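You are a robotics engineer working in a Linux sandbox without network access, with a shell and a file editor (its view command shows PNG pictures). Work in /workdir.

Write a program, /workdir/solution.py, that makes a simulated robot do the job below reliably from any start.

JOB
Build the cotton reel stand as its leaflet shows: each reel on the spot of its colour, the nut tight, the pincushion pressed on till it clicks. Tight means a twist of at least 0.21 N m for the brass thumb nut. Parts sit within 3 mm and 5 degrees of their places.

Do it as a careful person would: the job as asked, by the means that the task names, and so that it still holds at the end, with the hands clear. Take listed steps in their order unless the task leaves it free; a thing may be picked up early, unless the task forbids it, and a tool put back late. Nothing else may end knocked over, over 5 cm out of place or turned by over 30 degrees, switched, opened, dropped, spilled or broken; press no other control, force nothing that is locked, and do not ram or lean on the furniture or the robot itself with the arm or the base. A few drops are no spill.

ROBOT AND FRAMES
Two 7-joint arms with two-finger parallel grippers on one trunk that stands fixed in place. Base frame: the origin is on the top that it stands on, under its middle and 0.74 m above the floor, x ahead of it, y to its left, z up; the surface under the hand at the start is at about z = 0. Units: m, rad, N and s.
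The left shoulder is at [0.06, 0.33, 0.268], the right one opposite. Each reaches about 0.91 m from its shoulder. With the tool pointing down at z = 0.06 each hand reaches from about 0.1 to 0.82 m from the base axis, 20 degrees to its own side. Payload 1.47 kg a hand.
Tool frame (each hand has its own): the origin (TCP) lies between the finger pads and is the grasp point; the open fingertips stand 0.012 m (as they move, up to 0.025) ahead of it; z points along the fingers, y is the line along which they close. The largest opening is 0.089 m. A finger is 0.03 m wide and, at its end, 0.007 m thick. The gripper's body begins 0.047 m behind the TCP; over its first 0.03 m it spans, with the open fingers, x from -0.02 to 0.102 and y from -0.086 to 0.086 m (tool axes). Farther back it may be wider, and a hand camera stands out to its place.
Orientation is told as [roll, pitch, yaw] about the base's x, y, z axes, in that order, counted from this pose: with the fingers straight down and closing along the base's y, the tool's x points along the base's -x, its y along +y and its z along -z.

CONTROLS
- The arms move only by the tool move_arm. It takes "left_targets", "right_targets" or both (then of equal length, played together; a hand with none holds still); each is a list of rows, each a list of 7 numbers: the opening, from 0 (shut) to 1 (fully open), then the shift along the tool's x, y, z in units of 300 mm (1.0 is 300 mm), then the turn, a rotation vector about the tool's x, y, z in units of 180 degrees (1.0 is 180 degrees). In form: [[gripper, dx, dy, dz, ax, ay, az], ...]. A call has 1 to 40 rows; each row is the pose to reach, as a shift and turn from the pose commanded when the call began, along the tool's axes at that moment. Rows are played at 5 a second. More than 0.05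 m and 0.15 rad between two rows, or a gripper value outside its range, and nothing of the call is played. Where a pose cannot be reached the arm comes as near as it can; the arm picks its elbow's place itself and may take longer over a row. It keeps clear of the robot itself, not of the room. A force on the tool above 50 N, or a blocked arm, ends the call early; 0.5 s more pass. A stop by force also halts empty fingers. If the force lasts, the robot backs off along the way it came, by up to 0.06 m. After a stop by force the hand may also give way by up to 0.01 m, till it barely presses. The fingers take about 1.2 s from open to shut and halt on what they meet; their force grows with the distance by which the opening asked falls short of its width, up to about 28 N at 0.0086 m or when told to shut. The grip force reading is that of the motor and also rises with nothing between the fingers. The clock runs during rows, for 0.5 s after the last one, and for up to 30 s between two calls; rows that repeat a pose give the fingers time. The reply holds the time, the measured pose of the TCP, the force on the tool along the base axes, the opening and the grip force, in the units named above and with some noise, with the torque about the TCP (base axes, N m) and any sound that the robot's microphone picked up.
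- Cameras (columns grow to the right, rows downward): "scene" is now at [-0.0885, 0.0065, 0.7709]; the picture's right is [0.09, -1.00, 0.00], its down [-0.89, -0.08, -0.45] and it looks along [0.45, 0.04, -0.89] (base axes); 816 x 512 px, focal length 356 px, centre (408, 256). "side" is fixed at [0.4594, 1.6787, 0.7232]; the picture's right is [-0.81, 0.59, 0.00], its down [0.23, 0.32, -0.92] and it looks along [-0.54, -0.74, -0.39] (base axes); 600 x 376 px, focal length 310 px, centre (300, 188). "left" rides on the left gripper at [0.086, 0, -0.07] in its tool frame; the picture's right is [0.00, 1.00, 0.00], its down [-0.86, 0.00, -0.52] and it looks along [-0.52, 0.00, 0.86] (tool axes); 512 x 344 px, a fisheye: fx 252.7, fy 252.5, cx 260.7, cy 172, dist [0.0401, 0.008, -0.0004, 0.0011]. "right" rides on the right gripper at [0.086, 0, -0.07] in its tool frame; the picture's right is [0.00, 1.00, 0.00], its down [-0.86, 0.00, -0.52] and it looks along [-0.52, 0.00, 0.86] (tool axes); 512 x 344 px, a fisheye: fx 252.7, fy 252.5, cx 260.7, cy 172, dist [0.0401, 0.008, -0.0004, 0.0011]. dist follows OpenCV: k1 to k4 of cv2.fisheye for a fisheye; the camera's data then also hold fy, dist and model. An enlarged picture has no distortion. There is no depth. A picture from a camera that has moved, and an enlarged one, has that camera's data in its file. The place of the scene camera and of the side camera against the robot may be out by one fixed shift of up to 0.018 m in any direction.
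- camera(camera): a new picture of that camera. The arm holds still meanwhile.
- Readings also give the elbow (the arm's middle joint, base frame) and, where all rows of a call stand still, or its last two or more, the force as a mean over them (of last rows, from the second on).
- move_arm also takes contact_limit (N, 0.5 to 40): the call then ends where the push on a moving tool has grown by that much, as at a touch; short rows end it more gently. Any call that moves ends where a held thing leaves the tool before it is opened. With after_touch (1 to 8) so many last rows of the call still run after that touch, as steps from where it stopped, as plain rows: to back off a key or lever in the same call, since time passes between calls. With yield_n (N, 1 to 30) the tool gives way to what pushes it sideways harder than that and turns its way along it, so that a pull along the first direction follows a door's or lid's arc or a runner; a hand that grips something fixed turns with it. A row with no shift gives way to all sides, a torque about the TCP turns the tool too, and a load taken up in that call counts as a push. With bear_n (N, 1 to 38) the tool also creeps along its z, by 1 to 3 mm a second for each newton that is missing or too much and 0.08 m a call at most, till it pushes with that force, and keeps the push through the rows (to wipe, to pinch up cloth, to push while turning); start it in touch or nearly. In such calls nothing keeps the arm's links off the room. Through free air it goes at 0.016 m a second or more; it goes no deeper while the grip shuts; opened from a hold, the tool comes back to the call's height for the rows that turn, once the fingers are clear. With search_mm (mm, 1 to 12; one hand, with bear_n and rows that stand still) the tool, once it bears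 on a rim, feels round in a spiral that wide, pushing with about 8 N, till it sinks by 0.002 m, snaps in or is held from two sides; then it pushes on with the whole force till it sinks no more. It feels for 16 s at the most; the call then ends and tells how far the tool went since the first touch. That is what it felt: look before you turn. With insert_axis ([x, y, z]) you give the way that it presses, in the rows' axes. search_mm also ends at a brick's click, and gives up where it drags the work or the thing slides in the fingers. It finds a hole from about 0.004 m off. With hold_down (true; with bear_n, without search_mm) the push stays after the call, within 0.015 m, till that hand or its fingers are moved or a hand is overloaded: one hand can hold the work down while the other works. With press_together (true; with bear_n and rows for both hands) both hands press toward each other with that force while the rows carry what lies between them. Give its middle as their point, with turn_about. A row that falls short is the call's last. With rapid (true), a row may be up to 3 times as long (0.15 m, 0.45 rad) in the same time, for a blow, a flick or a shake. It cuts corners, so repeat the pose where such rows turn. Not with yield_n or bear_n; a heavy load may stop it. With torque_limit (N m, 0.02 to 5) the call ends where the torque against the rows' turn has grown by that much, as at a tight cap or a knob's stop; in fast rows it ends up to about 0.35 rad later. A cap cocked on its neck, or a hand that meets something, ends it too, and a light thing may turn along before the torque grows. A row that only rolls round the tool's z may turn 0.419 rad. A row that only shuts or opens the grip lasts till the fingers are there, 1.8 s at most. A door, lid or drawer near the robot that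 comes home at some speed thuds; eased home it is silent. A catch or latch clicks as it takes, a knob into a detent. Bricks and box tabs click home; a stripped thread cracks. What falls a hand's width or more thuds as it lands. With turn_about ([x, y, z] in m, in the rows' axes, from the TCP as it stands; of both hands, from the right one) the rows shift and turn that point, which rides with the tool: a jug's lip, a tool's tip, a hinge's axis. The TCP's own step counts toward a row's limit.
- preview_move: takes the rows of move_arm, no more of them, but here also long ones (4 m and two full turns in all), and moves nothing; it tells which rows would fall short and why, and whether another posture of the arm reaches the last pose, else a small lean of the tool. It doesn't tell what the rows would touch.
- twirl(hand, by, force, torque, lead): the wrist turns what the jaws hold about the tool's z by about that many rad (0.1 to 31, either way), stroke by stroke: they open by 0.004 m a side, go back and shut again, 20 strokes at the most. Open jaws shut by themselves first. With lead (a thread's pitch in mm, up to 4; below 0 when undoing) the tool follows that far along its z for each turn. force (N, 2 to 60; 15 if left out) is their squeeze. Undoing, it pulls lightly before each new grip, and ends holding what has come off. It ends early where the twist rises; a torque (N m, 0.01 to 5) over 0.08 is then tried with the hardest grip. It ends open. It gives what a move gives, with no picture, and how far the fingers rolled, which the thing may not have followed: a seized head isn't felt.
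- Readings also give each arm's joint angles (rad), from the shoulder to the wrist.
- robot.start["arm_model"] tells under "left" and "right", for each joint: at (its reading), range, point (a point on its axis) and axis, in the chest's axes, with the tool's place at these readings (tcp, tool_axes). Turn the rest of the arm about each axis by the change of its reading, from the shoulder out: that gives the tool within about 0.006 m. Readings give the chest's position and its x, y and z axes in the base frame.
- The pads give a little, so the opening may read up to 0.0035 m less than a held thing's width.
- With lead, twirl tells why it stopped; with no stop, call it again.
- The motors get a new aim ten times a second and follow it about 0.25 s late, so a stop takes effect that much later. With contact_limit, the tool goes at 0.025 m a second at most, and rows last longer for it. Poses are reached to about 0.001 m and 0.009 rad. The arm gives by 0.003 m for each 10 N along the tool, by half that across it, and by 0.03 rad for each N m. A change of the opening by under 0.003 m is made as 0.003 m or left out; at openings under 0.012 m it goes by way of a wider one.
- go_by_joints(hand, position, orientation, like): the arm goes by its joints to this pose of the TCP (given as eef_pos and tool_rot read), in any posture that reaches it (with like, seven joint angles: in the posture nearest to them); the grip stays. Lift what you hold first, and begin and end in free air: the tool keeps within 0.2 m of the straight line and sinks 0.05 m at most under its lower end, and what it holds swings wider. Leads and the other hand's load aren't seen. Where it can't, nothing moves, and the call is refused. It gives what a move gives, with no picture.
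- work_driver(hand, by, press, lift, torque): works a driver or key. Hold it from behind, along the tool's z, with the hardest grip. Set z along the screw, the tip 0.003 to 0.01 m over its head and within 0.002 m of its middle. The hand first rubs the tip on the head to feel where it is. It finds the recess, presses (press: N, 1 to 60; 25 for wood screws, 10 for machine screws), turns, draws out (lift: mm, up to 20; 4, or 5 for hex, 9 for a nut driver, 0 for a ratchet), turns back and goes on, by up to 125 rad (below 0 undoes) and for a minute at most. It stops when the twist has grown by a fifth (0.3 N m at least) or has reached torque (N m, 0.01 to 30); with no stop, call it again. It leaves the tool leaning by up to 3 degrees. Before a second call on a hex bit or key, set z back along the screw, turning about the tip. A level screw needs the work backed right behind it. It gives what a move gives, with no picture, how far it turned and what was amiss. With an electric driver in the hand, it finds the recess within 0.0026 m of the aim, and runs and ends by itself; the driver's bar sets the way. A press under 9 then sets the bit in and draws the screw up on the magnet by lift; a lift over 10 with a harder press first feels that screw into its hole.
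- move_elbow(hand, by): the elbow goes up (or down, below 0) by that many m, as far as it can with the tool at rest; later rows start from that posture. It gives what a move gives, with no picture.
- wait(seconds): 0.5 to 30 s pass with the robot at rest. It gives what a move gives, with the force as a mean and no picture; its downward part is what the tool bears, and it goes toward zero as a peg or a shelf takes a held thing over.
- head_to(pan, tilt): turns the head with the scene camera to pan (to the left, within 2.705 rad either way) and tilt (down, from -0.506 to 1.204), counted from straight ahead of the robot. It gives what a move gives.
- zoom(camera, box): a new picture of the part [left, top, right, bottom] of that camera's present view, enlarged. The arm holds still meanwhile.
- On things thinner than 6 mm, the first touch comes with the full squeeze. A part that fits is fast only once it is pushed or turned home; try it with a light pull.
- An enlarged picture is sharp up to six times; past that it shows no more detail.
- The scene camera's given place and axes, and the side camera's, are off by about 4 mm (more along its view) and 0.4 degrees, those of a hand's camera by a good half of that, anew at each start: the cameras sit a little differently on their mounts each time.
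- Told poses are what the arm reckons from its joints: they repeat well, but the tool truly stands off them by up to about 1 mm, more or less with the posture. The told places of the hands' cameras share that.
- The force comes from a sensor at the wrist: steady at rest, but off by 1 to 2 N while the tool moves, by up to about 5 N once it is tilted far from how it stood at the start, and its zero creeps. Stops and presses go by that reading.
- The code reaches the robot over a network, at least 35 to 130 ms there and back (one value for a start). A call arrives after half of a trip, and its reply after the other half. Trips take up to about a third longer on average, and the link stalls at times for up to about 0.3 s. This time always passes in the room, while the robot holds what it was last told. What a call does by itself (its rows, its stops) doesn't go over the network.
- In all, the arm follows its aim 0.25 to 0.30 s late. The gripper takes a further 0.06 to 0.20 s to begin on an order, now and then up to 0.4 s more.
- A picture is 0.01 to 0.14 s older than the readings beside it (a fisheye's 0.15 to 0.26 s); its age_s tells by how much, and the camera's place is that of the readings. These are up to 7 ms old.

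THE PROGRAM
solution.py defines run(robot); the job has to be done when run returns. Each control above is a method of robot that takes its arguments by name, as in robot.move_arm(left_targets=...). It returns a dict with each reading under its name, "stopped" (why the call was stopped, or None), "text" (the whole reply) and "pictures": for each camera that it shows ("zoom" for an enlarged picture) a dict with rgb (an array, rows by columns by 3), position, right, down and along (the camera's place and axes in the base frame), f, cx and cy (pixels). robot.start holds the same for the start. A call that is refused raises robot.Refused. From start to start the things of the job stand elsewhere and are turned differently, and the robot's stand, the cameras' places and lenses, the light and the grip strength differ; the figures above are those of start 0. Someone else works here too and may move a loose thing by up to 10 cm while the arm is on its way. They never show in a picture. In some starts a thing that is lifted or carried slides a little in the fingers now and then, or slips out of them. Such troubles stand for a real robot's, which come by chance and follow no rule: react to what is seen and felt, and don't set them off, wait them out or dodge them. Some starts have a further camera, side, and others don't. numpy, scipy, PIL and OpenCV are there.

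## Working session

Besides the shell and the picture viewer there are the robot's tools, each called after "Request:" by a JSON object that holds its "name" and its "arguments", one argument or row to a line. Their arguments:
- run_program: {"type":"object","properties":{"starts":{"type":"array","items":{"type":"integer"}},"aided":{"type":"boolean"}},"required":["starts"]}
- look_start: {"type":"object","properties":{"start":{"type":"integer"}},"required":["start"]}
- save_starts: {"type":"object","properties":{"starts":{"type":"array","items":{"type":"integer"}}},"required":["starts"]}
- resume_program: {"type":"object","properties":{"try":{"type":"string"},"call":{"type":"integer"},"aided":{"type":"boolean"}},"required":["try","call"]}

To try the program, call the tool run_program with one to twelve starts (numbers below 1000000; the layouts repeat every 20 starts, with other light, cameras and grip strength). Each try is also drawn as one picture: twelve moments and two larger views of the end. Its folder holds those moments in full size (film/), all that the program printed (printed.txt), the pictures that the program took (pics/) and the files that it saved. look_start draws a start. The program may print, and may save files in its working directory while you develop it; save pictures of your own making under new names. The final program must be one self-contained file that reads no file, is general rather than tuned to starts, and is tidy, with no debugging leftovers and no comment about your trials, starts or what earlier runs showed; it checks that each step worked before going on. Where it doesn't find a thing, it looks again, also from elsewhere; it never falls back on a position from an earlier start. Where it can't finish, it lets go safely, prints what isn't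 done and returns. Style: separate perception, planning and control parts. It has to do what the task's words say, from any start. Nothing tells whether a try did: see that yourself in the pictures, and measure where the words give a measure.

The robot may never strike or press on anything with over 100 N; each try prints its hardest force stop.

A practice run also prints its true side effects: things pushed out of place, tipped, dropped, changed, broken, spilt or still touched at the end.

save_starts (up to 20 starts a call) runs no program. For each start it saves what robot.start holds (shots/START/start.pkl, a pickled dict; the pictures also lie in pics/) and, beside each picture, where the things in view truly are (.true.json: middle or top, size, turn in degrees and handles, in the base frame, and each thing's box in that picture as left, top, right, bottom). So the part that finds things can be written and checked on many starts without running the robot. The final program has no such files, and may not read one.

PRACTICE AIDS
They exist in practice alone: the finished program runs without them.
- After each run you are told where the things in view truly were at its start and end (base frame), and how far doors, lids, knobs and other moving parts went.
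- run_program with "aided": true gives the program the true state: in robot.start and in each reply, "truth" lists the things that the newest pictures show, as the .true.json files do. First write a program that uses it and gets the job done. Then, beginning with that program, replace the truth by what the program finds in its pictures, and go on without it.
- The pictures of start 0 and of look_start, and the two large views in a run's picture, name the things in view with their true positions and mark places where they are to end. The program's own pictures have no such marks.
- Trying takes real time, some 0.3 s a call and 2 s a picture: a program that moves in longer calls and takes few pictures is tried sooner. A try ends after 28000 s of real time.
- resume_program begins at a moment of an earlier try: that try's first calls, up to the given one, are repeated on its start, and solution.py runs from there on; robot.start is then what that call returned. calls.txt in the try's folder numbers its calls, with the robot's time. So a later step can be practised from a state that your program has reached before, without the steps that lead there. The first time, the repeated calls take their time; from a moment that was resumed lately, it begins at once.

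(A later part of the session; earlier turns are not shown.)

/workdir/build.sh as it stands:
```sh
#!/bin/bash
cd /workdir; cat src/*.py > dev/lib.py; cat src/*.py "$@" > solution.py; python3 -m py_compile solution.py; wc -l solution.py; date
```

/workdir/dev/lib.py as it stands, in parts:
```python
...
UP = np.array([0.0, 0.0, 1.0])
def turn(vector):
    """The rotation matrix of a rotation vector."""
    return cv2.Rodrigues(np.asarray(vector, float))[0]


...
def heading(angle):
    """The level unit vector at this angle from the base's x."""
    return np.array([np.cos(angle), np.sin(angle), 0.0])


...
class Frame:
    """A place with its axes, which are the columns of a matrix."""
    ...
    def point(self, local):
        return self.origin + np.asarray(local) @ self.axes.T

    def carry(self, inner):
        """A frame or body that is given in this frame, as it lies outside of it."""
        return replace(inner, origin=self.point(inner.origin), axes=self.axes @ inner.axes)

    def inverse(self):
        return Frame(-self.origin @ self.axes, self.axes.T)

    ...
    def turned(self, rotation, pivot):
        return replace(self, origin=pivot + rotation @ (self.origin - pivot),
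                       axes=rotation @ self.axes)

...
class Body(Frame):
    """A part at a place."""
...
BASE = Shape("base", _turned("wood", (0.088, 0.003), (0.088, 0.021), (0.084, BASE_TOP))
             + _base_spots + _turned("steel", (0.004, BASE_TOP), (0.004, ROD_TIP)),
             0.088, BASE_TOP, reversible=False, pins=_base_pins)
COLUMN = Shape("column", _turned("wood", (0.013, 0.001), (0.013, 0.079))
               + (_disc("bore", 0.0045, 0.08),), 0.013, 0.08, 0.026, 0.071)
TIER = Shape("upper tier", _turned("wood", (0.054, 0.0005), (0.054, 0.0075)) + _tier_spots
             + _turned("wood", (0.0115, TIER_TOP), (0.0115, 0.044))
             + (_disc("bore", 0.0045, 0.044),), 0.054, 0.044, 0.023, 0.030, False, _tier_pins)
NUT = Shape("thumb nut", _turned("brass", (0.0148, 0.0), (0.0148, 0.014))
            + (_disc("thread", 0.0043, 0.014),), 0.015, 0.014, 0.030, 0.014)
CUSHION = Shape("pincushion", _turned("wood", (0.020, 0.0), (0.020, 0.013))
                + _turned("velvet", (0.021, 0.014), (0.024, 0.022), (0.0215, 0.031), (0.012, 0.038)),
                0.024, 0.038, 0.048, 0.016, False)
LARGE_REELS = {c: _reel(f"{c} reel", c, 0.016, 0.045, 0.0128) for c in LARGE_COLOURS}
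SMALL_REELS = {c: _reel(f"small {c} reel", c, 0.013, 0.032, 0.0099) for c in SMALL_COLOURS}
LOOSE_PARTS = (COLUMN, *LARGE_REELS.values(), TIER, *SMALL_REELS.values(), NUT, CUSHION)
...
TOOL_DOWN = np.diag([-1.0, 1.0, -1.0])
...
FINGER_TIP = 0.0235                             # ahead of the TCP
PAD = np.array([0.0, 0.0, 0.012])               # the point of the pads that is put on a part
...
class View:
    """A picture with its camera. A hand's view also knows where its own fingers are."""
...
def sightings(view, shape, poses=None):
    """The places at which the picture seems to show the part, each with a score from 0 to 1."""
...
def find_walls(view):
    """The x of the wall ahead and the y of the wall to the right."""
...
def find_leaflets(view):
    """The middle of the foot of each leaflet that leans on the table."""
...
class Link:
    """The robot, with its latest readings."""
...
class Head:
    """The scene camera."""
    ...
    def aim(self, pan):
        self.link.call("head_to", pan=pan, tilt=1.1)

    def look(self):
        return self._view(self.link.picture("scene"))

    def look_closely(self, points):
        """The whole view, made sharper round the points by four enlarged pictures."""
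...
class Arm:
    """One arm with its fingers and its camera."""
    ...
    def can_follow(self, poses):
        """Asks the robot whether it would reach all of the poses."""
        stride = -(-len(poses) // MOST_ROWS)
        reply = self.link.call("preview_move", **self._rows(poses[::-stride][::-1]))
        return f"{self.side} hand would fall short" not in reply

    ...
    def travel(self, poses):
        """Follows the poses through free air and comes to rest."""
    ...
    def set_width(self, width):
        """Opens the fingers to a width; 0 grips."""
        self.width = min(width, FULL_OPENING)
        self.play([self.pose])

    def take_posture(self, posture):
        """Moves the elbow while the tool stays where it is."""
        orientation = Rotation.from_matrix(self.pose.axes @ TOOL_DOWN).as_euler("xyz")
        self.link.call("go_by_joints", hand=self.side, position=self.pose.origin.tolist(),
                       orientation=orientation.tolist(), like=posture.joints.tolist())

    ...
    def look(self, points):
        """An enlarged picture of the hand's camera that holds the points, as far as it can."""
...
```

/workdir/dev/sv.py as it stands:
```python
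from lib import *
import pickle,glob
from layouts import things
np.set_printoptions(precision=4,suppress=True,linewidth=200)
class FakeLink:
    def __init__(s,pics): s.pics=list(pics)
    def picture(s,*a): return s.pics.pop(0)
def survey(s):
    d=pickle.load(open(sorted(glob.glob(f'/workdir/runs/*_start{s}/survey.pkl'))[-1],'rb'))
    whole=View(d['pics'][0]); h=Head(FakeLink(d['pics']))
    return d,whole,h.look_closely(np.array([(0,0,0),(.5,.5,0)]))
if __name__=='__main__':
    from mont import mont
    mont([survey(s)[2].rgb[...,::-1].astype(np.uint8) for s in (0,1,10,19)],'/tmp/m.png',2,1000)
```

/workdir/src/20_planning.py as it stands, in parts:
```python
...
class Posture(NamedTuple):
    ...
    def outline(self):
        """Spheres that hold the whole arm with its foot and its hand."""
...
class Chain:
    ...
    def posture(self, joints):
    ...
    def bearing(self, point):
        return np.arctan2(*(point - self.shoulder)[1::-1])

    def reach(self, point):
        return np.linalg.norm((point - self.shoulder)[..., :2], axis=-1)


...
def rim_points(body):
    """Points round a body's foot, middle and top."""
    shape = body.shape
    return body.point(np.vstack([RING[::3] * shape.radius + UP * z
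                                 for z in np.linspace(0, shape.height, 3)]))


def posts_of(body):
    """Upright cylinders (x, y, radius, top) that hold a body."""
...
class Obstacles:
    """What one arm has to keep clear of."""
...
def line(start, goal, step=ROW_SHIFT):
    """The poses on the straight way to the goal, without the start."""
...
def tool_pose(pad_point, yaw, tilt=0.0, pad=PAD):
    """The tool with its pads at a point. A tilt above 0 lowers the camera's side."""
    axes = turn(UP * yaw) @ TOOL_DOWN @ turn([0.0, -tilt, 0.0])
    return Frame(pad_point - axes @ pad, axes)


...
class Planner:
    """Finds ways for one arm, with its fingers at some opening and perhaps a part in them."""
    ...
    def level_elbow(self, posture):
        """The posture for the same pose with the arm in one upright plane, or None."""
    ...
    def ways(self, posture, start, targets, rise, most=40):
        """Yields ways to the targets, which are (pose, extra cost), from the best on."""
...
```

View /tmp/m.png

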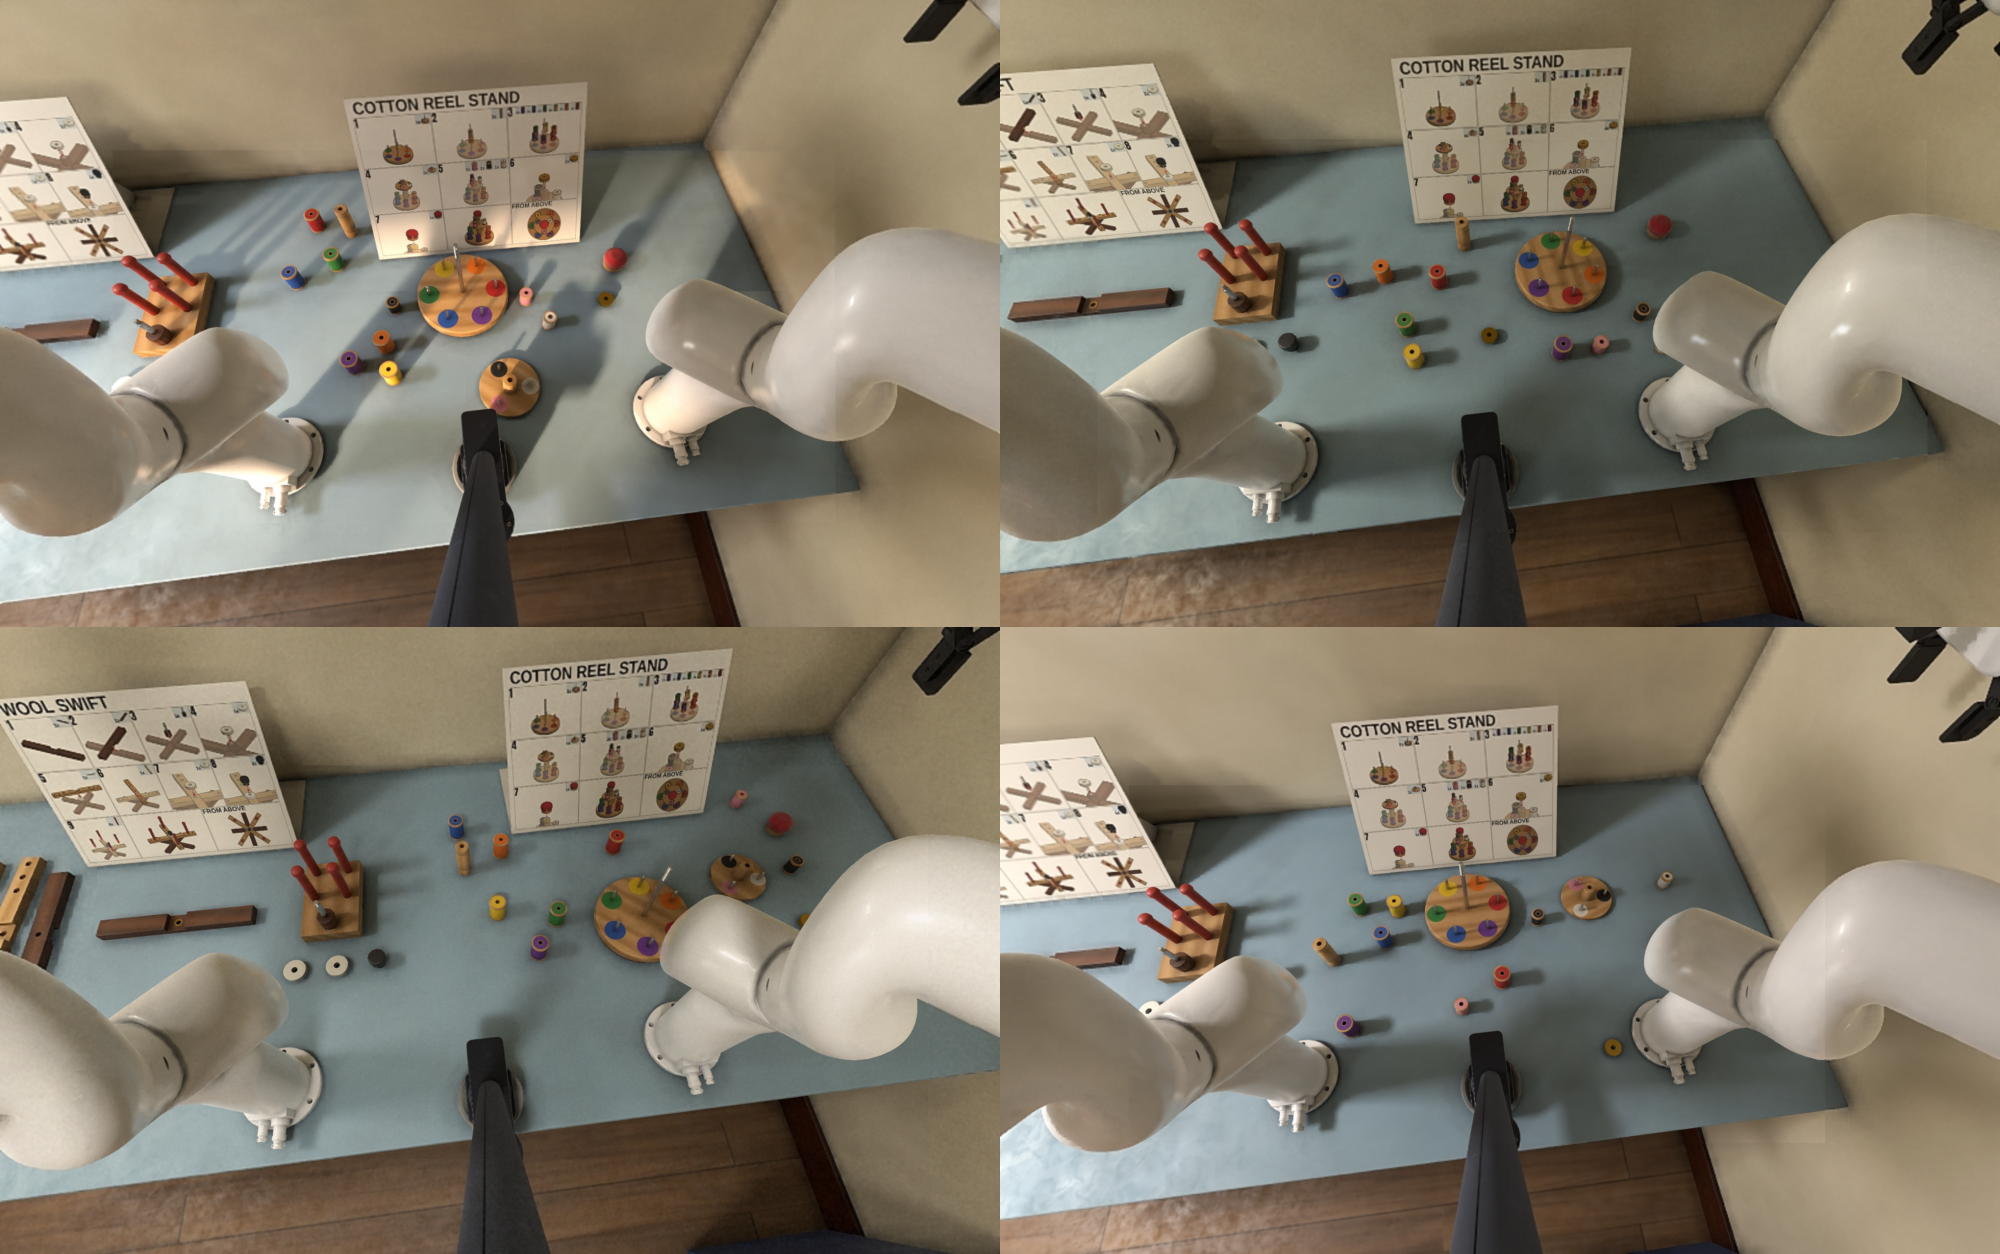

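```bash
cd /workdir
cat >> src/20_planning.py <<'EOF'


# ---- Where to put the hand -----------------------------------------------------------

def grasps(body):
    """Tool poses that take a resting part, each with a cost.

    Leaning grasps reach parts close to the arm's foot. A part that lies on its side is best
    taken at a slant, so that a quarter turn of the hand stands it up.
    """
    shape = body.shape
    if body.upright:
        foot, height = body.origin, shape.grip_height
        options = [(yaw, tilt, 3 * abs(tilt))
                   for yaw in YAWS for tilt in (0.0, -0.3, 0.3, -0.6, 0.5)]
    else:
        foot, height = body.middle - UP * shape.radius, shape.radius
        along = np.arctan2(body.axes[1, 2], body.axes[0, 2])
        options = [(along + half, tilt, cost) for half in (0.0, np.pi)
                   for tilt, cost in ((-1.08, 0.0), (0.0, 3.0), (-0.3, 4.0), (0.3, 4.0))]
    result = []
    for yaw, tilt, cost in options:
        pad = PAD + [np.clip(0.016 * np.sin(tilt), -0.008, 0.008), 0.0, 0.0]
        tips = (0.015 - abs(pad[0])) * abs(np.sin(tilt)) + (FINGER_TIP - pad[2]) * np.cos(tilt)
        result.append((tool_pose(foot + UP * max(height, tips + 0.003), yaw, tilt, pad), cost))
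    return result


def in_hand(tool, body):
    """The body in the tool's frame; of two like ends, the one nearer the hand is its top."""
    held = tool.inverse().carry(body)
    if held.shape.reversible and held.axes[2, 2] > 0:
        held = held.turned(turn(held.axes[:, 0] * np.pi), held.middle)
    return held


def setting(held, foot, yaw):
    """The tool's pose, at this yaw, that stands the held part upright on a point."""
    axis = TOOL_DOWN @ held.axes[:, 2]
    hinge = np.cross(axis, UP)
    lean = np.arctan2(np.linalg.norm(hinge), axis[2])
    axes = turn(UP * yaw) @ turn(hinge / (np.linalg.norm(hinge) + 1e-12) * lean) @ TOOL_DOWN
    return Frame(foot - axes @ held.origin, axes)


def seating(held, seat, yaw):
    """The tool's pose that puts the held part on its seat; the tier decides the yaw itself."""
    pose = setting(held, seat.origin, yaw)
    if held.shape.pins:
        pose = pose.turned(turn(UP * (seat.yaw - pose.carry(held).yaw)), seat.origin)
    return pose


def viewpoints(point, yaws, height, behind):
    """Tool poses whose camera sees a point that is this far behind the fingers."""
    return [(tool_pose(point * [1, 1, 0] + UP * height - behind * heading(yaw), yaw), 0.0)
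            for yaw in yaws]


def rest_poses(chain, outward, height):
    """High poses near the shoulder, turned out by about this angle, each with a cost."""
    side = np.sign(chain.shoulder[1])
    return [(tool_pose(chain.shoulder * [1, 1, 0] + 0.27 * heading(side * (outward - less))
                       + UP * height, yaw), less) for less in (0.0, 0.2, 0.4, 0.6)
            for yaw in YAWS[::2]]
EOF
cat > dev/s1.py <<'EOF'

import pickle,time
np.set_printoptions(precision=4,suppress=True,linewidth=200)
NAMES={'reel stand base':BASE,'turned column':COLUMN,'upper tier':TIER,'brass thumb nut':NUT,'pincushion':CUSHION,**{f'{c} cotton reel':s for c,s in LARGE_REELS.items()},**{f'small {c} cotton reel':s for c,s in SMALL_REELS.items()}}
def bodies(T): return {NAMES[n].name:Body(np.array([*t['centre'][:2],0.]),turn(UP*np.radians(t['yaw'])),NAMES[n]) for n,t in T.items() if n in NAMES}
def run(robot):
    link=Link(robot); head=Head(link); arms=[Arm(link,s) for s in ('left','right')]
    T={t['name']:t for t in robot.start['truth']}
    head.aim(-0.12)
    v=head.look(); walls=find_walls(v); leaf=find_leaflets(v)
    def obstacles(arm):
        other=[a for a in arms if a is not arm][0]
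        things=np.array([p for b in bodies(T).values() for p in posts_of(b)]+[(.4,T['red peg']['centre'][1]+.02 if 'red peg' in T else .53,.1,.12)])
        return Obstacles(things,np.empty((0,4)),leaf,walls,np.array([[0,0,0.055,0.06],[0,0,0.04,0.9],[*arm.chain.shoulder[:2],0.065,0.33]]),other.posture.outline())
    def go(arm,targets,rise=0.0,tag=''):
        P=Planner(arm.chain,obstacles(arm),arm.opening); t0=time.process_time()
        if abs(arm.posture.joints[2])>0.4:
            lv=P.level_elbow(arm.posture)
            if lv is not None: arm.take_posture(lv)
        for w in P.ways(arm.posture,arm.pose,targets,rise):
            if arm.can_follow(w.poses+line(w.poses[-1],w.target)):
                arm.travel(w.poses); return w
            print('preview no',tag,end='; ')
        print('no way',arm.side,tag,round(time.process_time()-t0,1),end='; ')
    for arm in arms:
        go(arm,rest_poses(arm.chain,-0.35,0.55),tag='lookout')
        lv=Planner(arm.chain,obstacles(arm),arm.opening).level_elbow(arm.posture)
        if lv is not None: arm.take_posture(lv)
    pics=[]
    orig=link.picture
    def pic(*a):
        p=orig(*a); pics.append(p); T.update({t['name']:t for t in link.readings['truth']}); return p
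    link.picture=pic
    region=np.array([(x,y,0) for x in (0.0,0.68) for y in (max(walls[1],-0.75),0.6)])
    v=head.look_closely(region); leaf=find_leaflets(View(pics[0]))
    out=dict(pics=pics[:],truth=dict(T),readings={k:x for k,x in link.readings.items() if k!='pictures'},hand=[])
    def rec(arm,tag,pts):
        arm.look(pts); out['hand'].append((arm.side,tag,arm.opening,pics[-1],dict(T)))
    ball=lambda c,r: c+r*np.vstack([np.eye(3),-np.eye(3)])
    try:
      for arm in arms:
        other=[a for a in arms if a is not arm][0]
        go(other,rest_poses(other.chain,0.7,0.48),tag='park')
        B=bodies(T)['base']; b0=arm.chain.bearing(B.origin)
        for k in range(4):
            yaws=b0+np.pi/4+k*np.pi/2+np.array([0,-.3,.3])
            tg=viewpoints(B.origin,yaws,0.13,0.11)*(k%2)+[(p,1.0) for p,_ in viewpoints(B.origin,yaws,0.23,0.0)+viewpoints(B.origin,yaws,0.23,0.08)]
            if go(arm,tg,tag=f'cal{k}'): rec(arm,'cal',rim_points(B))
        arm.set_width(0.05)
        Bs=[b for n,b in bodies(T).items() if n!='base' and (b.origin[1]>B.origin[1]+0.02)==(arm.side=='left')]
        Bs.sort(key=lambda b:arm.chain.reach(b.origin))
        for b in Bs[:2]+[b for b in Bs[2:] if 'reel' not in b.shape.name or 'small' in b.shape.name][:3]:
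            if go(arm,grasps(b),0.09,tag=b.shape.name): rec(arm,b.shape.name,ball(b.middle,0.11))
    except Mishap as m: print('MISHAP',m,link.readings['text'][-400:])
    pickle.dump(out,open('survey.pkl','wb'))
    print(link.readings['time_s'])
EOF
./build.sh dev/s1.py
```

```text
1259 solution.py
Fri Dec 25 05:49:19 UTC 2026
```

Request:
{"name": "run_program", "arguments": {
  "starts": [1,2,3,4,5,10,11,15,16,19],
  "aided": true
}}

```text
start 1: the program ran to its end; ended at 87 s after 73 calls; force stops 0; side effects: none; picture: runs/011_start1/film.png
truly, at the start (base frame, m): reel stand base middle [0.357, -0.184, 0.09], turned -171.0 degrees; red cotton reel middle [0.364, 0.052, 0.023], turned -79.0 degrees; orange cotton reel middle [0.389, 0.157, 0.023], turned 91.0 degrees; yellow cotton reel middle [0.208, 0.103, 0.023], turned -25.0 degrees; green cotton reel middle [0.271, 0.115, 0.023], turned 62.0 degrees; blue cotton reel middle [0.367, 0.24, 0.023], turned -107.0 degrees; purple cotton reel middle [0.193, -0.155, 0.023], turned -129.0 degrees; small white cotton reel middle [0.182, -0.342, 0.016], turned -147.0 degrees; small black cotton reel middle [0.249, -0.316, 0.016], turned 103.0 degrees; small pink cotton reel middle [0.194, -0.226, 0.016], turned -156.0 degrees; turned column middle [0.446, -0.003, 0.04], turned 149.0 degrees; upper tier middle [0.25, -0.464, 0.022], turned 139.0 degrees; brass thumb nut middle [0.238, -0.031, 0.007], turned -116.0 degrees; pincushion middle [0.437, -0.403, 0.019], turned -136.0 degrees; reel stand leaflet middle [0.6, -0.119, 0.133], turned -92.0 degrees
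truly, at the end (base frame, m): reel stand base middle [0.357, -0.184, 0.09], turned -171.0 degrees; red cotton reel middle [0.364, 0.052, 0.023], turned -79.0 degrees; orange cotton reel middle [0.389, 0.157, 0.023], turned 91.0 degrees; yellow cotton reel middle [0.208, 0.103, 0.023], turned -25.0 degrees; green cotton reel middle [0.271, 0.115, 0.023], turned 62.0 degrees; blue cotton reel middle [0.367, 0.24, 0.023], turned -107.0 degrees; purple cotton reel middle [0.193, -0.155, 0.023], turned -129.0 degrees; small white cotton reel middle [0.182, -0.342, 0.016], turned -147.0 degrees; small black cotton reel middle [0.249, -0.316, 0.016], turned 103.0 degrees; small pink cotton reel middle [0.194, -0.226, 0.016], turned -156.0 degrees; turned column middle [0.446, -0.003, 0.04], turned 149.0 degrees; upper tier middle [0.25, -0.464, 0.022], turned 139.0 degrees; brass thumb nut middle [0.238, -0.031, 0.007], turned -116.0 degrees; pincushion middle [0.437, -0.403, 0.019], turned -136.0 degrees; red peg middle [0.401, 0.44, 0.065], turned 90.0 degrees
preview no small white reel; no way right pincushion 0.2; 86.7

start 2: the program ran to its end; ended at 84 s after 69 calls; force stops 0; side effects: none; picture: runs/011_start2/film.png
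truly, at the start (base frame, m): reel stand base middle [0.353, 0.038, 0.09], turned -91.0 degrees; red cotton reel middle [0.316, 0.269, 0.023], turned 69.0 degrees; orange cotton reel middle [0.543, 0.222, 0.023], turned -153.0 degrees; yellow cotton reel middle [0.153, 0.226, 0.023], turned -102.0 degrees; green cotton reel middle [0.116, 0.099, 0.023], turned 66.0 degrees; blue cotton reel middle [0.151, -0.067, 0.023], turned -100.0 degrees; purple cotton reel middle [0.231, 0.355, 0.023], turned -30.0 degrees; small white cotton reel middle [0.422, -0.284, 0.016], turned -51.0 degrees; small black cotton reel middle [0.225, 0.006, 0.016], turned 49.0 degrees; small pink cotton reel middle [0.089, -0.188, 0.016], turned 158.0 degrees; turned column middle [0.392, 0.239, 0.04], turned -165.0 degrees; upper tier middle [0.277, -0.148, 0.022], turned -53.0 degrees; brass thumb nut middle [0.468, -0.364, 0.007], turned -134.0 degrees; pincushion middle [0.42, -0.193, 0.019], turned -111.0 degrees; reel stand leaflet middle [0.58, -0.032, 0.133], turned -92.0 degrees; red peg middle [0.408, 0.53, 0.065], turned 90.0 degrees
truly, at the end (base frame, m): reel stand base middle [0.353, 0.038, 0.09], turned -91.0 degrees; red cotton reel middle [0.316, 0.269, 0.023], turned 69.0 degrees; orange cotton reel middle [0.543, 0.222, 0.023], turned -153.0 degrees; yellow cotton reel middle [0.153, 0.226, 0.023], turned -102.0 degrees; green cotton reel middle [0.116, 0.099, 0.023], turned 66.0 degrees; blue cotton reel middle [0.151, -0.067, 0.023], turned -100.0 degrees; purple cotton reel middle [0.231, 0.355, 0.023], turned -30.0 degrees; small white cotton reel middle [0.422, -0.284, 0.016], turned -51.0 degrees; small black cotton reel middle [0.225, 0.006, 0.016],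 turned 49.0 degrees; small pink cotton reel middle [0.089, -0.188, 0.016], turned 158.0 degrees; turned column middle [0.392, 0.239, 0.04], turned -165.0 degrees; upper tier middle [0.277, -0.148, 0.022], turned -53.0 degrees; brass thumb nut middle [0.468, -0.364, 0.007], turned -134.0 degrees; pincushion middle [0.42, -0.193, 0.019], turned -111.0 degrees; reel stand leaflet middle [0.58, -0.032, 0.133], turned -92.0 degrees; red peg middle [0.351, 0.53, 0.065], turned 90.0 degrees
no way right upper tier 0.2; 84.1

start 3: the program ran to its end; ended at 87 s after 69 calls; force stops 0; side effects: none; picture: runs/011_start3/film.png
truly, at the start (base frame, m): reel stand base middle [0.375, 0.004, 0.09], turned -89.0 degrees; red cotton reel middle [0.349, 0.241, 0.023], turned -77.0 degrees; orange cotton reel middle [0.345, 0.13, 0.023], turned 90.0 degrees; yellow cotton reel middle [0.132, 0.16, 0.023], turned -129.0 degrees; green cotton reel middle [0.469, 0.305, 0.023], turned -38.0 degrees; blue cotton reel middle [0.511, 0.226, 0.023], turned 155.0 degrees; purple cotton reel middle [0.244, 0.244, 0.023], turned 26.0 degrees; small white cotton reel middle [0.27, -0.332, 0.016], turned 33.0 degrees; small black cotton reel middle [0.498, 0.043, 0.016], turned 72.0 degrees; small pink cotton reel middle [0.199, -0.04, 0.016], turned -37.0 degrees; turned column middle [0.122, 0.233, 0.04], turned -131.0 degrees; upper tier middle [0.3, -0.173, 0.022], turned -101.0 degrees; brass thumb nut middle [0.24, -0.433, 0.007], turned -163.0 degrees; pincushion middle [0.438, -0.383, 0.019], turned -54.0 degrees; reel stand leaflet middle [0.63, -0.069, 0.133], turned -90.0 degrees; red peg middle [0.458, 0.48, 0.065], turned 90.0 degrees
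truly, at the end (base frame, m): reel stand base middle [0.375, 0.004, 0.09], turned -89.0 degrees; red cotton reel middle [0.349, 0.241, 0.023], turned -77.0 degrees; orange cotton reel middle [0.345, 0.13, 0.023], turned 90.0 degrees; yellow cotton reel middle [0.132, 0.16, 0.023], turned -129.0 degrees; green cotton reel middle [0.469, 0.305, 0.023], turned -38.0 degrees; blue cotton reel middle [0.511, 0.226, 0.023], turned 155.0 degrees; purple cotton reel middle [0.244, 0.244, 0.023], turned 26.0 degrees; small white cotton reel middle [0.27, -0.332, 0.016], turned 33.0 degrees; small black cotton reel middle [0.498, 0.043, 0.016], turned 72.0 degrees; small pink cotton reel middle [0.199, -0.04, 0.016], turned -37.0 degrees; turned column middle [0.122, 0.233, 0.04], turned -131.0 degrees; upper tier middle [0.3, -0.173, 0.022], turned -101.0 degrees; brass thumb nut middle [0.24, -0.433, 0.007], turned -163.0 degrees; pincushion middle [0.438, -0.383, 0.019], turned -54.0 degrees; reel stand leaflet middle [0.63, -0.069, 0.133], turned -90.0 degrees; red peg middle [0.401, 0.48, 0.065], turned 90.0 degrees
no way right pincushion 0.1; 86.6

start 4: the program ran to its end; ended at 99 s after 73 calls; force stops 0; side effects: none; picture: runs/011_start4/film.png
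truly, at the start (base frame, m): reel stand base middle [0.418, -0.125, 0.09], turned 1.0 degrees; red cotton reel middle [0.389, 0.181, 0.023], turned -31.0 degrees; orange cotton reel middle [0.186, 0.035, 0.023], turned 110.0 degrees; yellow cotton reel middle [0.479, 0.04, 0.023], turned 45.0 degrees; green cotton reel middle [0.131, 0.197, 0.023], turned -54.0 degrees; blue cotton reel middle [0.328, 0.015, 0.023], turned -23.0 degrees; purple cotton reel middle [0.262, -0.084, 0.023], turned 34.0 degrees; small white cotton reel middle [0.203, -0.451, 0.016], turned -127.0 degrees; small black cotton reel middle [0.291, -0.301, 0.016], turned -56.0 degrees; small pink cotton reel middle [0.356, -0.308, 0.016], turned -124.0 degrees; turned column middle [0.212, 0.168, 0.04], turned -25.0 degrees; upper tier middle [0.145, -0.087, 0.022], turned -124.0 degrees; brass thumb nut middle [0.228, -0.541, 0.007], turned 167.0 degrees; pincushion middle [0.466, -0.285, 0.019], turned 17.0 degrees; reel stand leaflet middle [0.633, -0.038, 0.133], turned -89.0 degrees; red peg middle [0.458, 0.38, 0.065], turned 90.0 degrees
truly, at the end (base frame, m): reel stand base middle [0.418, -0.125, 0.09], turned 1.0 degrees; red cotton reel middle [0.389, 0.181, 0.023], turned -31.0 degrees; orange cotton reel middle [0.186, 0.035, 0.023], turned 110.0 degrees; yellow cotton reel middle [0.479, 0.04, 0.023], turned 45.0 degrees; green cotton reel middle [0.131, 0.197, 0.023], turned -54.0 degrees; blue cotton reel middle [0.328, 0.015, 0.023], turned -23.0 degrees; purple cotton reel middle [0.262, -0.084, 0.023], turned 34.0 degrees; small white cotton reel middle [0.203, -0.451, 0.016], turned -127.0 degrees; small black cotton reel middle [0.291, -0.301, 0.016], turned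 -56.0 degrees; small pink cotton reel middle [0.356, -0.308, 0.016], turned -124.0 degrees; turned column middle [0.212, 0.168, 0.04], turned -25.0 degrees; upper tier middle [0.145, -0.087, 0.022], turned -124.0 degrees; brass thumb nut middle [0.228, -0.541, 0.007], turned 167.0 degrees; pincushion middle [0.466, -0.285, 0.019], turned 17.0 degrees; reel stand leaflet middle [0.633, -0.038, 0.133], turned -89.0 degrees; red peg middle [0.401, 0.44, 0.065], turned 90.0 degrees
no way right pincushion 0.2; 98.6

start 5: the program ran to its end; ended at 90 s after 67 calls; force stops 0; side effects: none; picture: runs/011_start5/film.png
truly, at the start (base frame, m): reel stand base middle [0.276, 0.058, 0.09], turned 74.0 degrees; red cotton reel middle [0.164, 0.265, 0.023], turned -7.0 degrees; orange cotton reel middle [0.465, 0.032, 0.023], turned -122.0 degrees; yellow cotton reel middle [0.401, 0.216, 0.023], turned -78.0 degrees; green cotton reel middle [0.461, 0.122, 0.023], turned -76.0 degrees; blue cotton reel middle [0.412, 0.364, 0.023], turned -122.0 degrees; purple cotton reel middle [0.458, 0.197, 0.023], turned -30.0 degrees; small white cotton reel middle [0.261, -0.144, 0.016], turned -107.0 degrees; small black cotton reel middle [0.117, 0.042, 0.016], turned 80.0 degrees; small pink cotton reel middle [0.179, -0.214, 0.016], turned 102.0 degrees; turned column middle [0.234, 0.358, 0.04], turned 28.0 degrees; upper tier middle [0.466, -0.214, 0.022], turned -169.0 degrees; brass thumb nut middle [0.456, -0.1, 0.007], turned -174.0 degrees; pincushion middle [0.324, -0.284, 0.019], turned -137.0 degrees; reel stand leaflet middle [0.628, 0.091, 0.133], turned -88.0 degrees; red peg middle [0.401, 0.58, 0.065], turned 90.0 degrees
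truly, at the end (base frame, m): reel stand base middle [0.276, 0.058, 0.09], turned 74.0 degrees; red cotton reel middle [0.164, 0.265, 0.023], turned -7.0 degrees; orange cotton reel middle [0.465, 0.032, 0.023], turned -122.0 degrees; yellow cotton reel middle [0.401, 0.216, 0.023], turned -78.0 degrees; green cotton reel middle [0.461, 0.122, 0.023], turned -76.0 degrees; blue cotton reel middle [0.412, 0.364, 0.023], turned -122.0 degrees; purple cotton reel middle [0.458, 0.197, 0.023], turned -30.0 degrees; small white cotton reel middle [0.261, -0.144, 0.016], turned -107.0 degrees; small black cotton reel middle [0.117, 0.042, 0.016], turned 80.0 degrees; small pink cotton reel middle [0.179, -0.214, 0.016], turned 102.0 degrees; turned column middle [0.234, 0.358, 0.04], turned 28.0 degrees; upper tier middle [0.466, -0.214, 0.022], turned -169.0 degrees; brass thumb nut middle [0.456, -0.1, 0.007], turned -174.0 degrees; pincushion middle [0.324, -0.284, 0.019], turned -137.0 degrees; reel stand leaflet middle [0.628, 0.091, 0.133], turned -88.0 degrees; red peg middle [0.401, 0.58, 0.065], turned 90.0 degrees
no way right pincushion 0.1; 89.5

start 10: the program ran to its end; ended at 84 s after 60 calls; force stops 0; side effects: none; picture: runs/011_start10/film.png
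truly, at the start (base frame, m): reel stand base middle [0.288, -0.318, 0.09], turned -128.0 degrees; red cotton reel middle [0.464, -0.307, 0.023], turned -142.0 degrees; orange cotton reel middle [0.482, -0.075, 0.023], turned 123.0 degrees; yellow cotton reel middle [0.339, -0.051, 0.023], turned 108.0 degrees; green cotton reel middle [0.312, -0.16, 0.023], turned 91.0 degrees; blue cotton reel middle [0.541, 0.011, 0.023], turned 162.0 degrees; purple cotton reel middle [0.246, -0.116, 0.023], turned -144.0 degrees; small white cotton reel middle [0.127, -0.46, 0.016], turned 66.0 degrees; small black cotton reel middle [0.371, -0.65, 0.016], turned -148.0 degrees; small pink cotton reel middle [0.552, -0.604, 0.016], turned 170.0 degrees; turned column middle [0.447, 0.003, 0.04], turned 44.0 degrees; upper tier middle [0.363, -0.539, 0.022], turned -138.0 degrees; brass thumb nut middle [0.246, -0.629, 0.007], turned 34.0 degrees; pincushion middle [0.475, -0.664, 0.019], turned -74.0 degrees; red peg middle [0.458, 0.23, 0.065], turned 90.0 degrees; red peg middle [0.401, 0.23, 0.065], turned 90.0 degrees
truly, at the end (base frame, m): reel stand base middle [0.288, -0.318, 0.09], turned -128.0 degrees; red cotton reel middle [0.464, -0.307, 0.023], turned -142.0 degrees; orange cotton reel middle [0.482, -0.075, 0.023], turned 123.0 degrees; yellow cotton reel middle [0.339, -0.051, 0.023], turned 108.0 degrees; green cotton reel middle [0.312, -0.16, 0.023], turned 91.0 degrees; blue cotton reel middle [0.541, 0.011, 0.023], turned 162.0 degrees; purple cotton reel middle [0.246, -0.116, 0.023], turned -144.0 degrees; small white cotton reel middle [0.127, -0.46, 0.016], turned 66.0 degrees; small black cotton reel middle [0.371, -0.65, 0.016], turned -148.0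 degrees; small pink cotton reel middle [0.552, -0.604, 0.016], turned 170.0 degrees; turned column middle [0.447, 0.003, 0.04], turned 44.0 degrees; upper tier middle [0.363, -0.539, 0.022], turned -138.0 degrees; brass thumb nut middle [0.246, -0.629, 0.007], turned 34.0 degrees; pincushion middle [0.475, -0.664, 0.019], turned -74.0 degrees; reel stand leaflet middle [0.627, -0.311, 0.133], turned -89.0 degrees
no way left cal1 0.0; no way left cal2 0.0; no way right pincushion 0.2; 83.4

start 11: the program ran to its end; ended at 88 s after 70 calls; force stops 0; side effects: none; picture: runs/011_start11/film.png
truly, at the start (base frame, m): reel stand base middle [0.378, -0.107, 0.09], turned 179.0 degrees; red cotton reel middle [0.389, 0.248, 0.023], turned 83.0 degrees; orange cotton reel middle [0.184, 0.093, 0.023], turned -168.0 degrees; yellow cotton reel middle [0.233, -0.016, 0.023], turned -142.0 degrees; green cotton reel middle [0.107, 0.065, 0.023], turned 148.0 degrees; blue cotton reel middle [0.457, 0.15, 0.023], turned -15.0 degrees; purple cotton reel middle [0.348, 0.125, 0.023], turned 50.0 degrees; small white cotton reel middle [0.213, -0.16, 0.016], turned -60.0 degrees; small black cotton reel middle [0.275, -0.231, 0.016], turned -15.0 degrees; small pink cotton reel middle [0.12, -0.219, 0.016], turned -175.0 degrees; turned column middle [0.48, 0.229, 0.04], turned 166.0 degrees; upper tier middle [0.399, -0.334, 0.022], turned -108.0 degrees; brass thumb nut middle [0.148, -0.473, 0.007], turned -65.0 degrees; pincushion middle [0.25, -0.441, 0.019], turned -68.0 degrees; reel stand leaflet middle [0.613, -0.163, 0.133], turned -92.0 degrees; red peg middle [0.458, 0.38, 0.065], turned 90.0 degrees
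truly, at the end (base frame, m): reel stand base middle [0.378, -0.107, 0.09], turned 179.0 degrees; red cotton reel middle [0.389, 0.248, 0.023], turned 83.0 degrees; orange cotton reel middle [0.184, 0.093, 0.023], turned -168.0 degrees; yellow cotton reel middle [0.233, -0.016, 0.023], turned -142.0 degrees; green cotton reel middle [0.107, 0.065, 0.023], turned 148.0 degrees; blue cotton reel middle [0.457, 0.15, 0.023], turned -15.0 degrees; purple cotton reel middle [0.348, 0.125, 0.023], turned 50.0 degrees; small white cotton reel middle [0.213, -0.16, 0.016], turned -60.0 degrees; small black cotton reel middle [0.275, -0.231, 0.016], turned -15.0 degrees; small pink cotton reel middle [0.12, -0.219, 0.016], turned -175.0 degrees; turned column middle [0.48, 0.229, 0.04], turned 166.0 degrees; upper tier middle [0.399, -0.334, 0.022], turned -108.0 degrees; brass thumb nut middle [0.148, -0.473, 0.007], turned -65.0 degrees; pincushion middle [0.25, -0.441, 0.019], turned -68.0 degrees; reel stand leaflet middle [0.613, -0.163, 0.133], turned -92.0 degrees; red peg middle [0.401, 0.44, 0.065], turned 90.0 degrees
no way right pincushion 0.1; 87.7

start 15: the program ran to its end; ended at 97 s after 66 calls; force stops 0; side effects: none; picture: runs/011_start15/film.png
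truly, at the start (base frame, m): reel stand base middle [0.411, 0.018, 0.09], turned 10.0 degrees; red cotton reel middle [0.245, 0.087, 0.023], turned 141.0 degrees; orange cotton reel middle [0.522, 0.359, 0.023], turned 10.0 degrees; yellow cotton reel middle [0.402, 0.42, 0.023], turned -98.0 degrees; green cotton reel middle [0.169, 0.085, 0.023], turned -30.0 degrees; blue cotton reel middle [0.2, 0.41, 0.023], turned 120.0 degrees; purple cotton reel middle [0.334, 0.293, 0.023], turned 128.0 degrees; small white cotton reel middle [0.289, -0.28, 0.016], turned -124.0 degrees; small black cotton reel middle [0.138, 0.19, 0.016], turned -157.0 degrees; small pink cotton reel middle [0.363, -0.315, 0.016], turned -95.0 degrees; turned column middle [0.52, 0.455, 0.04], turned -165.0 degrees; upper tier middle [0.13, -0.134, 0.022], turned -6.0 degrees; brass thumb nut middle [0.528, -0.216, 0.007], turned -162.0 degrees; pincushion middle [0.62, -0.247, 0.019], turned 92.0 degrees; reel stand leaflet middle [0.627, 0.06, 0.133], turned -90.0 degrees; red peg middle [0.401, 0.58, 0.065], turned 90.0 degrees
truly, at the end (base frame, m): reel stand base middle [0.411, 0.018, 0.09], turned 10.0 degrees; red cotton reel middle [0.245, 0.087, 0.023], turned 141.0 degrees; orange cotton reel middle [0.522, 0.359, 0.023], turned 10.0 degrees; yellow cotton reel middle [0.402, 0.42, 0.023], turned -98.0 degrees; green cotton reel middle [0.169, 0.085, 0.023], turned -30.0 degrees; blue cotton reel middle [0.2, 0.41, 0.023], turned 120.0 degrees; purple cotton reel middle [0.334, 0.293, 0.023], turned 128.0 degrees; small white cotton reel middle [0.289, -0.28, 0.016], turned -124.0 degrees; small black cotton reel middle [0.138, 0.19, 0.016], turned -157.0 degrees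; small pink cotton reel middle [0.363, -0.315, 0.016], turned -95.0 degrees; turned column middle [0.52, 0.455, 0.04], turned -165.0 degrees; upper tier middle [0.13, -0.134, 0.022], turned -6.0 degrees; brass thumb nut middle [0.528, -0.216, 0.007], turned -162.0 degrees; pincushion middle [0.62, -0.247, 0.019], turned 92.0 degrees; reel stand leaflet middle [0.627, 0.06, 0.133], turned -90.0 degrees; red peg middle [0.401, 0.58, 0.065], turned 90.0 degrees
no way right upper tier 0.2; no way right pincushion 0.1; 97.3

start 16: the program ran to its end; ended at 81 s after 69 calls; force stops 0; side effects: none; picture: runs/011_start16/film.png
truly, at the start (base frame, m): reel stand base middle [0.414, -0.036, 0.09], turned -85.0 degrees; red cotton reel middle [0.238, -0.153, 0.023], turned -18.0 degrees; orange cotton reel middle [0.501, 0.368, 0.023], turned -89.0 degrees; yellow cotton reel middle [0.314, 0.317, 0.023], turned -39.0 degrees; green cotton reel middle [0.411, 0.243, 0.023], turned -153.0 degrees; blue cotton reel middle [0.209, 0.016, 0.023], turned -15.0 degrees; purple cotton reel middle [0.29, 0.175, 0.023], turned -29.0 degrees; small white cotton reel middle [0.133, -0.098, 0.016], turned 127.0 degrees; small black cotton reel middle [0.512, -0.363, 0.016], turned -179.0 degrees; small pink cotton reel middle [0.424, -0.391, 0.016], turned 77.0 degrees; turned column middle [0.405, 0.122, 0.04], turned 11.0 degrees; upper tier middle [0.378, -0.24, 0.022], turned 65.0 degrees; brass thumb nut middle [0.145, -0.238, 0.007], turned -38.0 degrees; pincushion middle [0.308, -0.441, 0.019], turned 1.0 degrees; reel stand leaflet middle [0.627, -0.04, 0.133], turned -90.0 degrees; red peg middle [0.401, 0.48, 0.065], turned 90.0 degrees
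truly, at the end (base frame, m): reel stand base middle [0.414, -0.036, 0.09], turned -85.0 degrees; red cotton reel middle [0.238, -0.153, 0.023], turned -18.0 degrees; orange cotton reel middle [0.501, 0.368, 0.023], turned -89.0 degrees; yellow cotton reel middle [0.314, 0.317, 0.023], turned -39.0 degrees; green cotton reel middle [0.411, 0.243, 0.023], turned -153.0 degrees; blue cotton reel middle [0.209, 0.016, 0.023], turned -15.0 degrees; purple cotton reel middle [0.29, 0.175, 0.023], turned -29.0 degrees; small white cotton reel middle [0.133, -0.098, 0.016], turned 127.0 degrees; small black cotton reel middle [0.512, -0.363, 0.016], turned -179.0 degrees; small pink cotton reel middle [0.424, -0.391, 0.016], turned 77.0 degrees; turned column middle [0.405, 0.122, 0.04], turned 11.0 degrees; upper tier middle [0.378, -0.24, 0.022], turned 65.0 degrees; brass thumb nut middle [0.145, -0.238, 0.007], turned -38.0 degrees; pincushion middle [0.308, -0.441, 0.019], turned 1.0 degrees; reel stand leaflet middle [0.627, -0.04, 0.133], turned -90.0 degrees; red peg middle [0.401, 0.48, 0.065], turned 90.0 degrees
no way right pincushion 0.1; 81.0

start 19: the program ran to its end; ended at 86 s after 69 calls; force stops 0; side effects: none; picture: runs/011_start19/film.png
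truly, at the start (base frame, m): reel stand base middle [0.355, 0.011, 0.09], turned -85.0 degrees; red cotton reel middle [0.196, -0.042, 0.023], turned -165.0 degrees; orange cotton reel middle [0.258, 0.414, 0.023], turned 74.0 degrees; yellow cotton reel middle [0.379, 0.157, 0.023], turned 65.0 degrees; green cotton reel middle [0.393, 0.236, 0.023], turned 70.0 degrees; blue cotton reel middle [0.309, 0.184, 0.023], turned 41.0 degrees; purple cotton reel middle [0.135, 0.246, 0.023], turned -130.0 degrees; small white cotton reel middle [0.38, -0.419, 0.016], turned 134.0 degrees; small black cotton reel middle [0.322, -0.131, 0.016], turned 6.0 degrees; small pink cotton reel middle [0.149, 0.039, 0.016], turned 126.0 degrees; turned column middle [0.28, 0.287, 0.04], turned -129.0 degrees; upper tier middle [0.364, -0.245, 0.022], turned 118.0 degrees; brass thumb nut middle [0.042, -0.224, 0.007], turned 60.0 degrees; pincushion middle [0.242, -0.379, 0.019], turned 116.0 degrees; reel stand leaflet middle [0.577, 0.01, 0.133], turned -90.0 degrees; red peg middle [0.408, 0.53, 0.065], turned 90.0 degrees
truly, at the end (base frame, m): reel stand base middle [0.355, 0.011, 0.09], turned -85.0 degrees; red cotton reel middle [0.196, -0.042, 0.023], turned -165.0 degrees; orange cotton reel middle [0.258, 0.414, 0.023], turned 74.0 degrees; yellow cotton reel middle [0.379, 0.157, 0.023], turned 65.0 degrees; green cotton reel middle [0.393, 0.236, 0.023], turned 70.0 degrees; blue cotton reel middle [0.309, 0.184, 0.023], turned 41.0 degrees; purple cotton reel middle [0.135, 0.246, 0.023], turned -130.0 degrees; small white cotton reel middle [0.38, -0.419, 0.016], turned 134.0 degrees; small black cotton reel middle [0.322, -0.131, 0.016], turned 6.0 degrees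; small pink cotton reel middle [0.149, 0.039, 0.016], turned 126.0 degrees; turned column middle [0.28, 0.287, 0.04], turned -129.0 degrees; upper tier middle [0.364, -0.245, 0.022], turned 118.0 degrees; brass thumb nut middle [0.042, -0.224, 0.007], turned 60.0 degrees; pincushion middle [0.242, -0.379, 0.019], turned 116.0 degrees; red peg middle [0.351, 0.53, 0.065], turned 90.0 degrees; red peg middle [0.351, 0.59, 0.065], turned 90.0 degrees
no way right thumb nut 0.1; no way right pincushion 0.1; 85.6
```

```bash
cd /workdir/dev; cat >> sv.py <<'EOF'
NAMES={'reel stand base':BASE,'turned column':COLUMN,'upper tier':TIER,'brass thumb nut':NUT,'pincushion':CUSHION,**{f'{c} cotton reel':s for c,s in LARGE_REELS.items()},**{f'small {c} cotton reel':s for c,s in SMALL_REELS.items()}}
def bodies(T): return {NAMES[n].name:Body(np.array([*t['centre'][:2],0.]),turn(UP*np.radians(t['yaw'])),NAMES[n]) for n,t in T.items() if n in NAMES}
STARTS=(1,2,3,4,5,10,11,15,16,19)
EOF
cat > t_det.py <<'EOF'
from sv import *
import sys,time
for s in map(int,sys.argv[1:]):
    d,whole,v=survey(s); B=bodies(things(s)); out=[]; t0=time.time()
    for shape in (BASE,*LOOSE_PARTS):
        S=sorted(sightings(v,shape),key=lambda x:-x.score)
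        tr=B[shape.name]
        good=[x for x in S if np.linalg.norm(x.body.origin-tr.origin)<0.03]; bad=[x for x in S if np.linalg.norm(x.body.origin-tr.origin)>=0.03]
        out.append(f"{shape.name.replace(' reel','').replace('small ','s')[:6]} {good[0].score if good else 0:.2f}/{bad[0].score if bad else 0:.2f}")
    print(s,' '.join(out),round(time.time()-t0,1),flush=True)
EOF
(python3 t_det.py 1 2 3 4 5 & python3 t_det.py 10 11 15 16 19; wait)
```

```text
1 base 0.89/0.00 column 0.86/0.57 red 0.76/0.47 orange 0.81/0.64 yellow 0.80/0.48 green 0.71/0.24 blue 0.68/0.32 purple 0.70/0.33 upper  0.83/0.38 swhite 0.84/0.44 sblack 0.83/0.53 spink 0.69/0.57 thumb  0.83/0.68 pincus 0.78/0.42 43.1
10 base 0.84/0.00 column 0.90/0.61 red 0.80/0.49 orange 0.83/0.61 yellow 0.81/0.46 green 0.72/0.25 blue 0.67/0.31 purple 0.70/0.24 upper  0.89/0.31 swhite 0.00/0.47 sblack 0.84/0.41 spink 0.00/0.74 thumb  0.82/0.68 pincus 0.78/0.44 43.2
2 base 0.92/0.00 column 0.92/0.57 red 0.76/0.51 orange 0.81/0.61 yellow 0.80/0.46 green 0.70/0.23 blue 0.64/0.33 purple 0.72/0.35 upper  0.93/0.48 swhite 0.83/0.50 sblack 0.81/0.47 spink 0.77/0.63 thumb  0.82/0.67 pincus 0.78/0.48 41.0
11 base 0.88/0.00 column 0.91/0.50 red 0.77/0.53 orange 0.83/0.58 yellow 0.80/0.46 green 0.69/0.22 blue 0.65/0.31 purple 0.69/0.30 upper  0.92/0.42 swhite 0.83/0.43 sblack 0.81/0.37 spink 0.74/0.63 thumb  0.00/0.58 pincus 0.74/0.41 41.1
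15 base 0.91/0.15 column 0.90/0.48 red 0.73/0.44 orange 0.76/0.66 yellow 0.75/0.46 green 0.69/0.24 blue 0.67/0.31 purple 0.70/0.34 upper  0.88/0.46 swhite 0.80/0.45 sblack 0.82/0.45 spink 0.71/0.59 thumb  0.77/0.68 pincus 0.78/0.42 30.0
3 base 0.92/0.00 column 0.92/0.60 red 0.73/0.49 orange 0.78/0.57 yellow 0.79/0.46 green 0.68/0.23 blue 0.65/0.32 purple 0.69/0.26 upper  0.93/0.45 swhite 0.82/0.47 sblack 0.79/0.42 spink 0.75/0.59 thumb  0.69/0.57 pincus 0.75/0.42 41.1
16 base 0.92/0.00 column 0.92/0.58 red 0.74/0.50 orange 0.77/0.59 yellow 0.75/0.48 green 0.70/0.28 blue 0.64/0.31 purple 0.69/0.24 upper  0.91/0.43 swhite 0.83/0.52 sblack 0.79/0.43 spink 0.74/0.62 thumb  0.83/0.66 pincus 0.78/0.42 32.4
4 base 0.84/0.00 column 0.91/0.57 red 0.73/0.50 orange 0.82/0.56 yellow 0.80/0.49 green 0.69/0.23 blue 0.63/0.29 purple 0.66/0.25 upper  0.90/0.43 swhite 0.69/0.49 sblack 0.79/0.46 spink 0.73/0.56 thumb  0.69/0.64 pincus 0.77/0.42 39.7
19 base 0.91/0.00 column 0.91/0.62 red 0.74/0.49 orange 0.77/0.63 yellow 0.77/0.49 green 0.71/0.22 blue 0.66/0.33 purple 0.70/0.33 upper  0.92/0.46 swhite 0.84/0.49 sblack 0.80/0.48 spink 0.75/0.61 thumb  0.85/0.63 pincus 0.75/0.47 38.2
5 base 0.88/0.00 column 0.88/0.47 red 0.71/0.47 orange 0.77/0.61 yellow 0.75/0.46 green 0.70/0.24 blue 0.66/0.30 purple 0.66/0.26 upper  0.92/0.32 swhite 0.78/0.48 sblack 0.85/0.51 spink 0.75/0.64 thumb  0.79/0.63 pincus 0.71/0.38 35.5
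```

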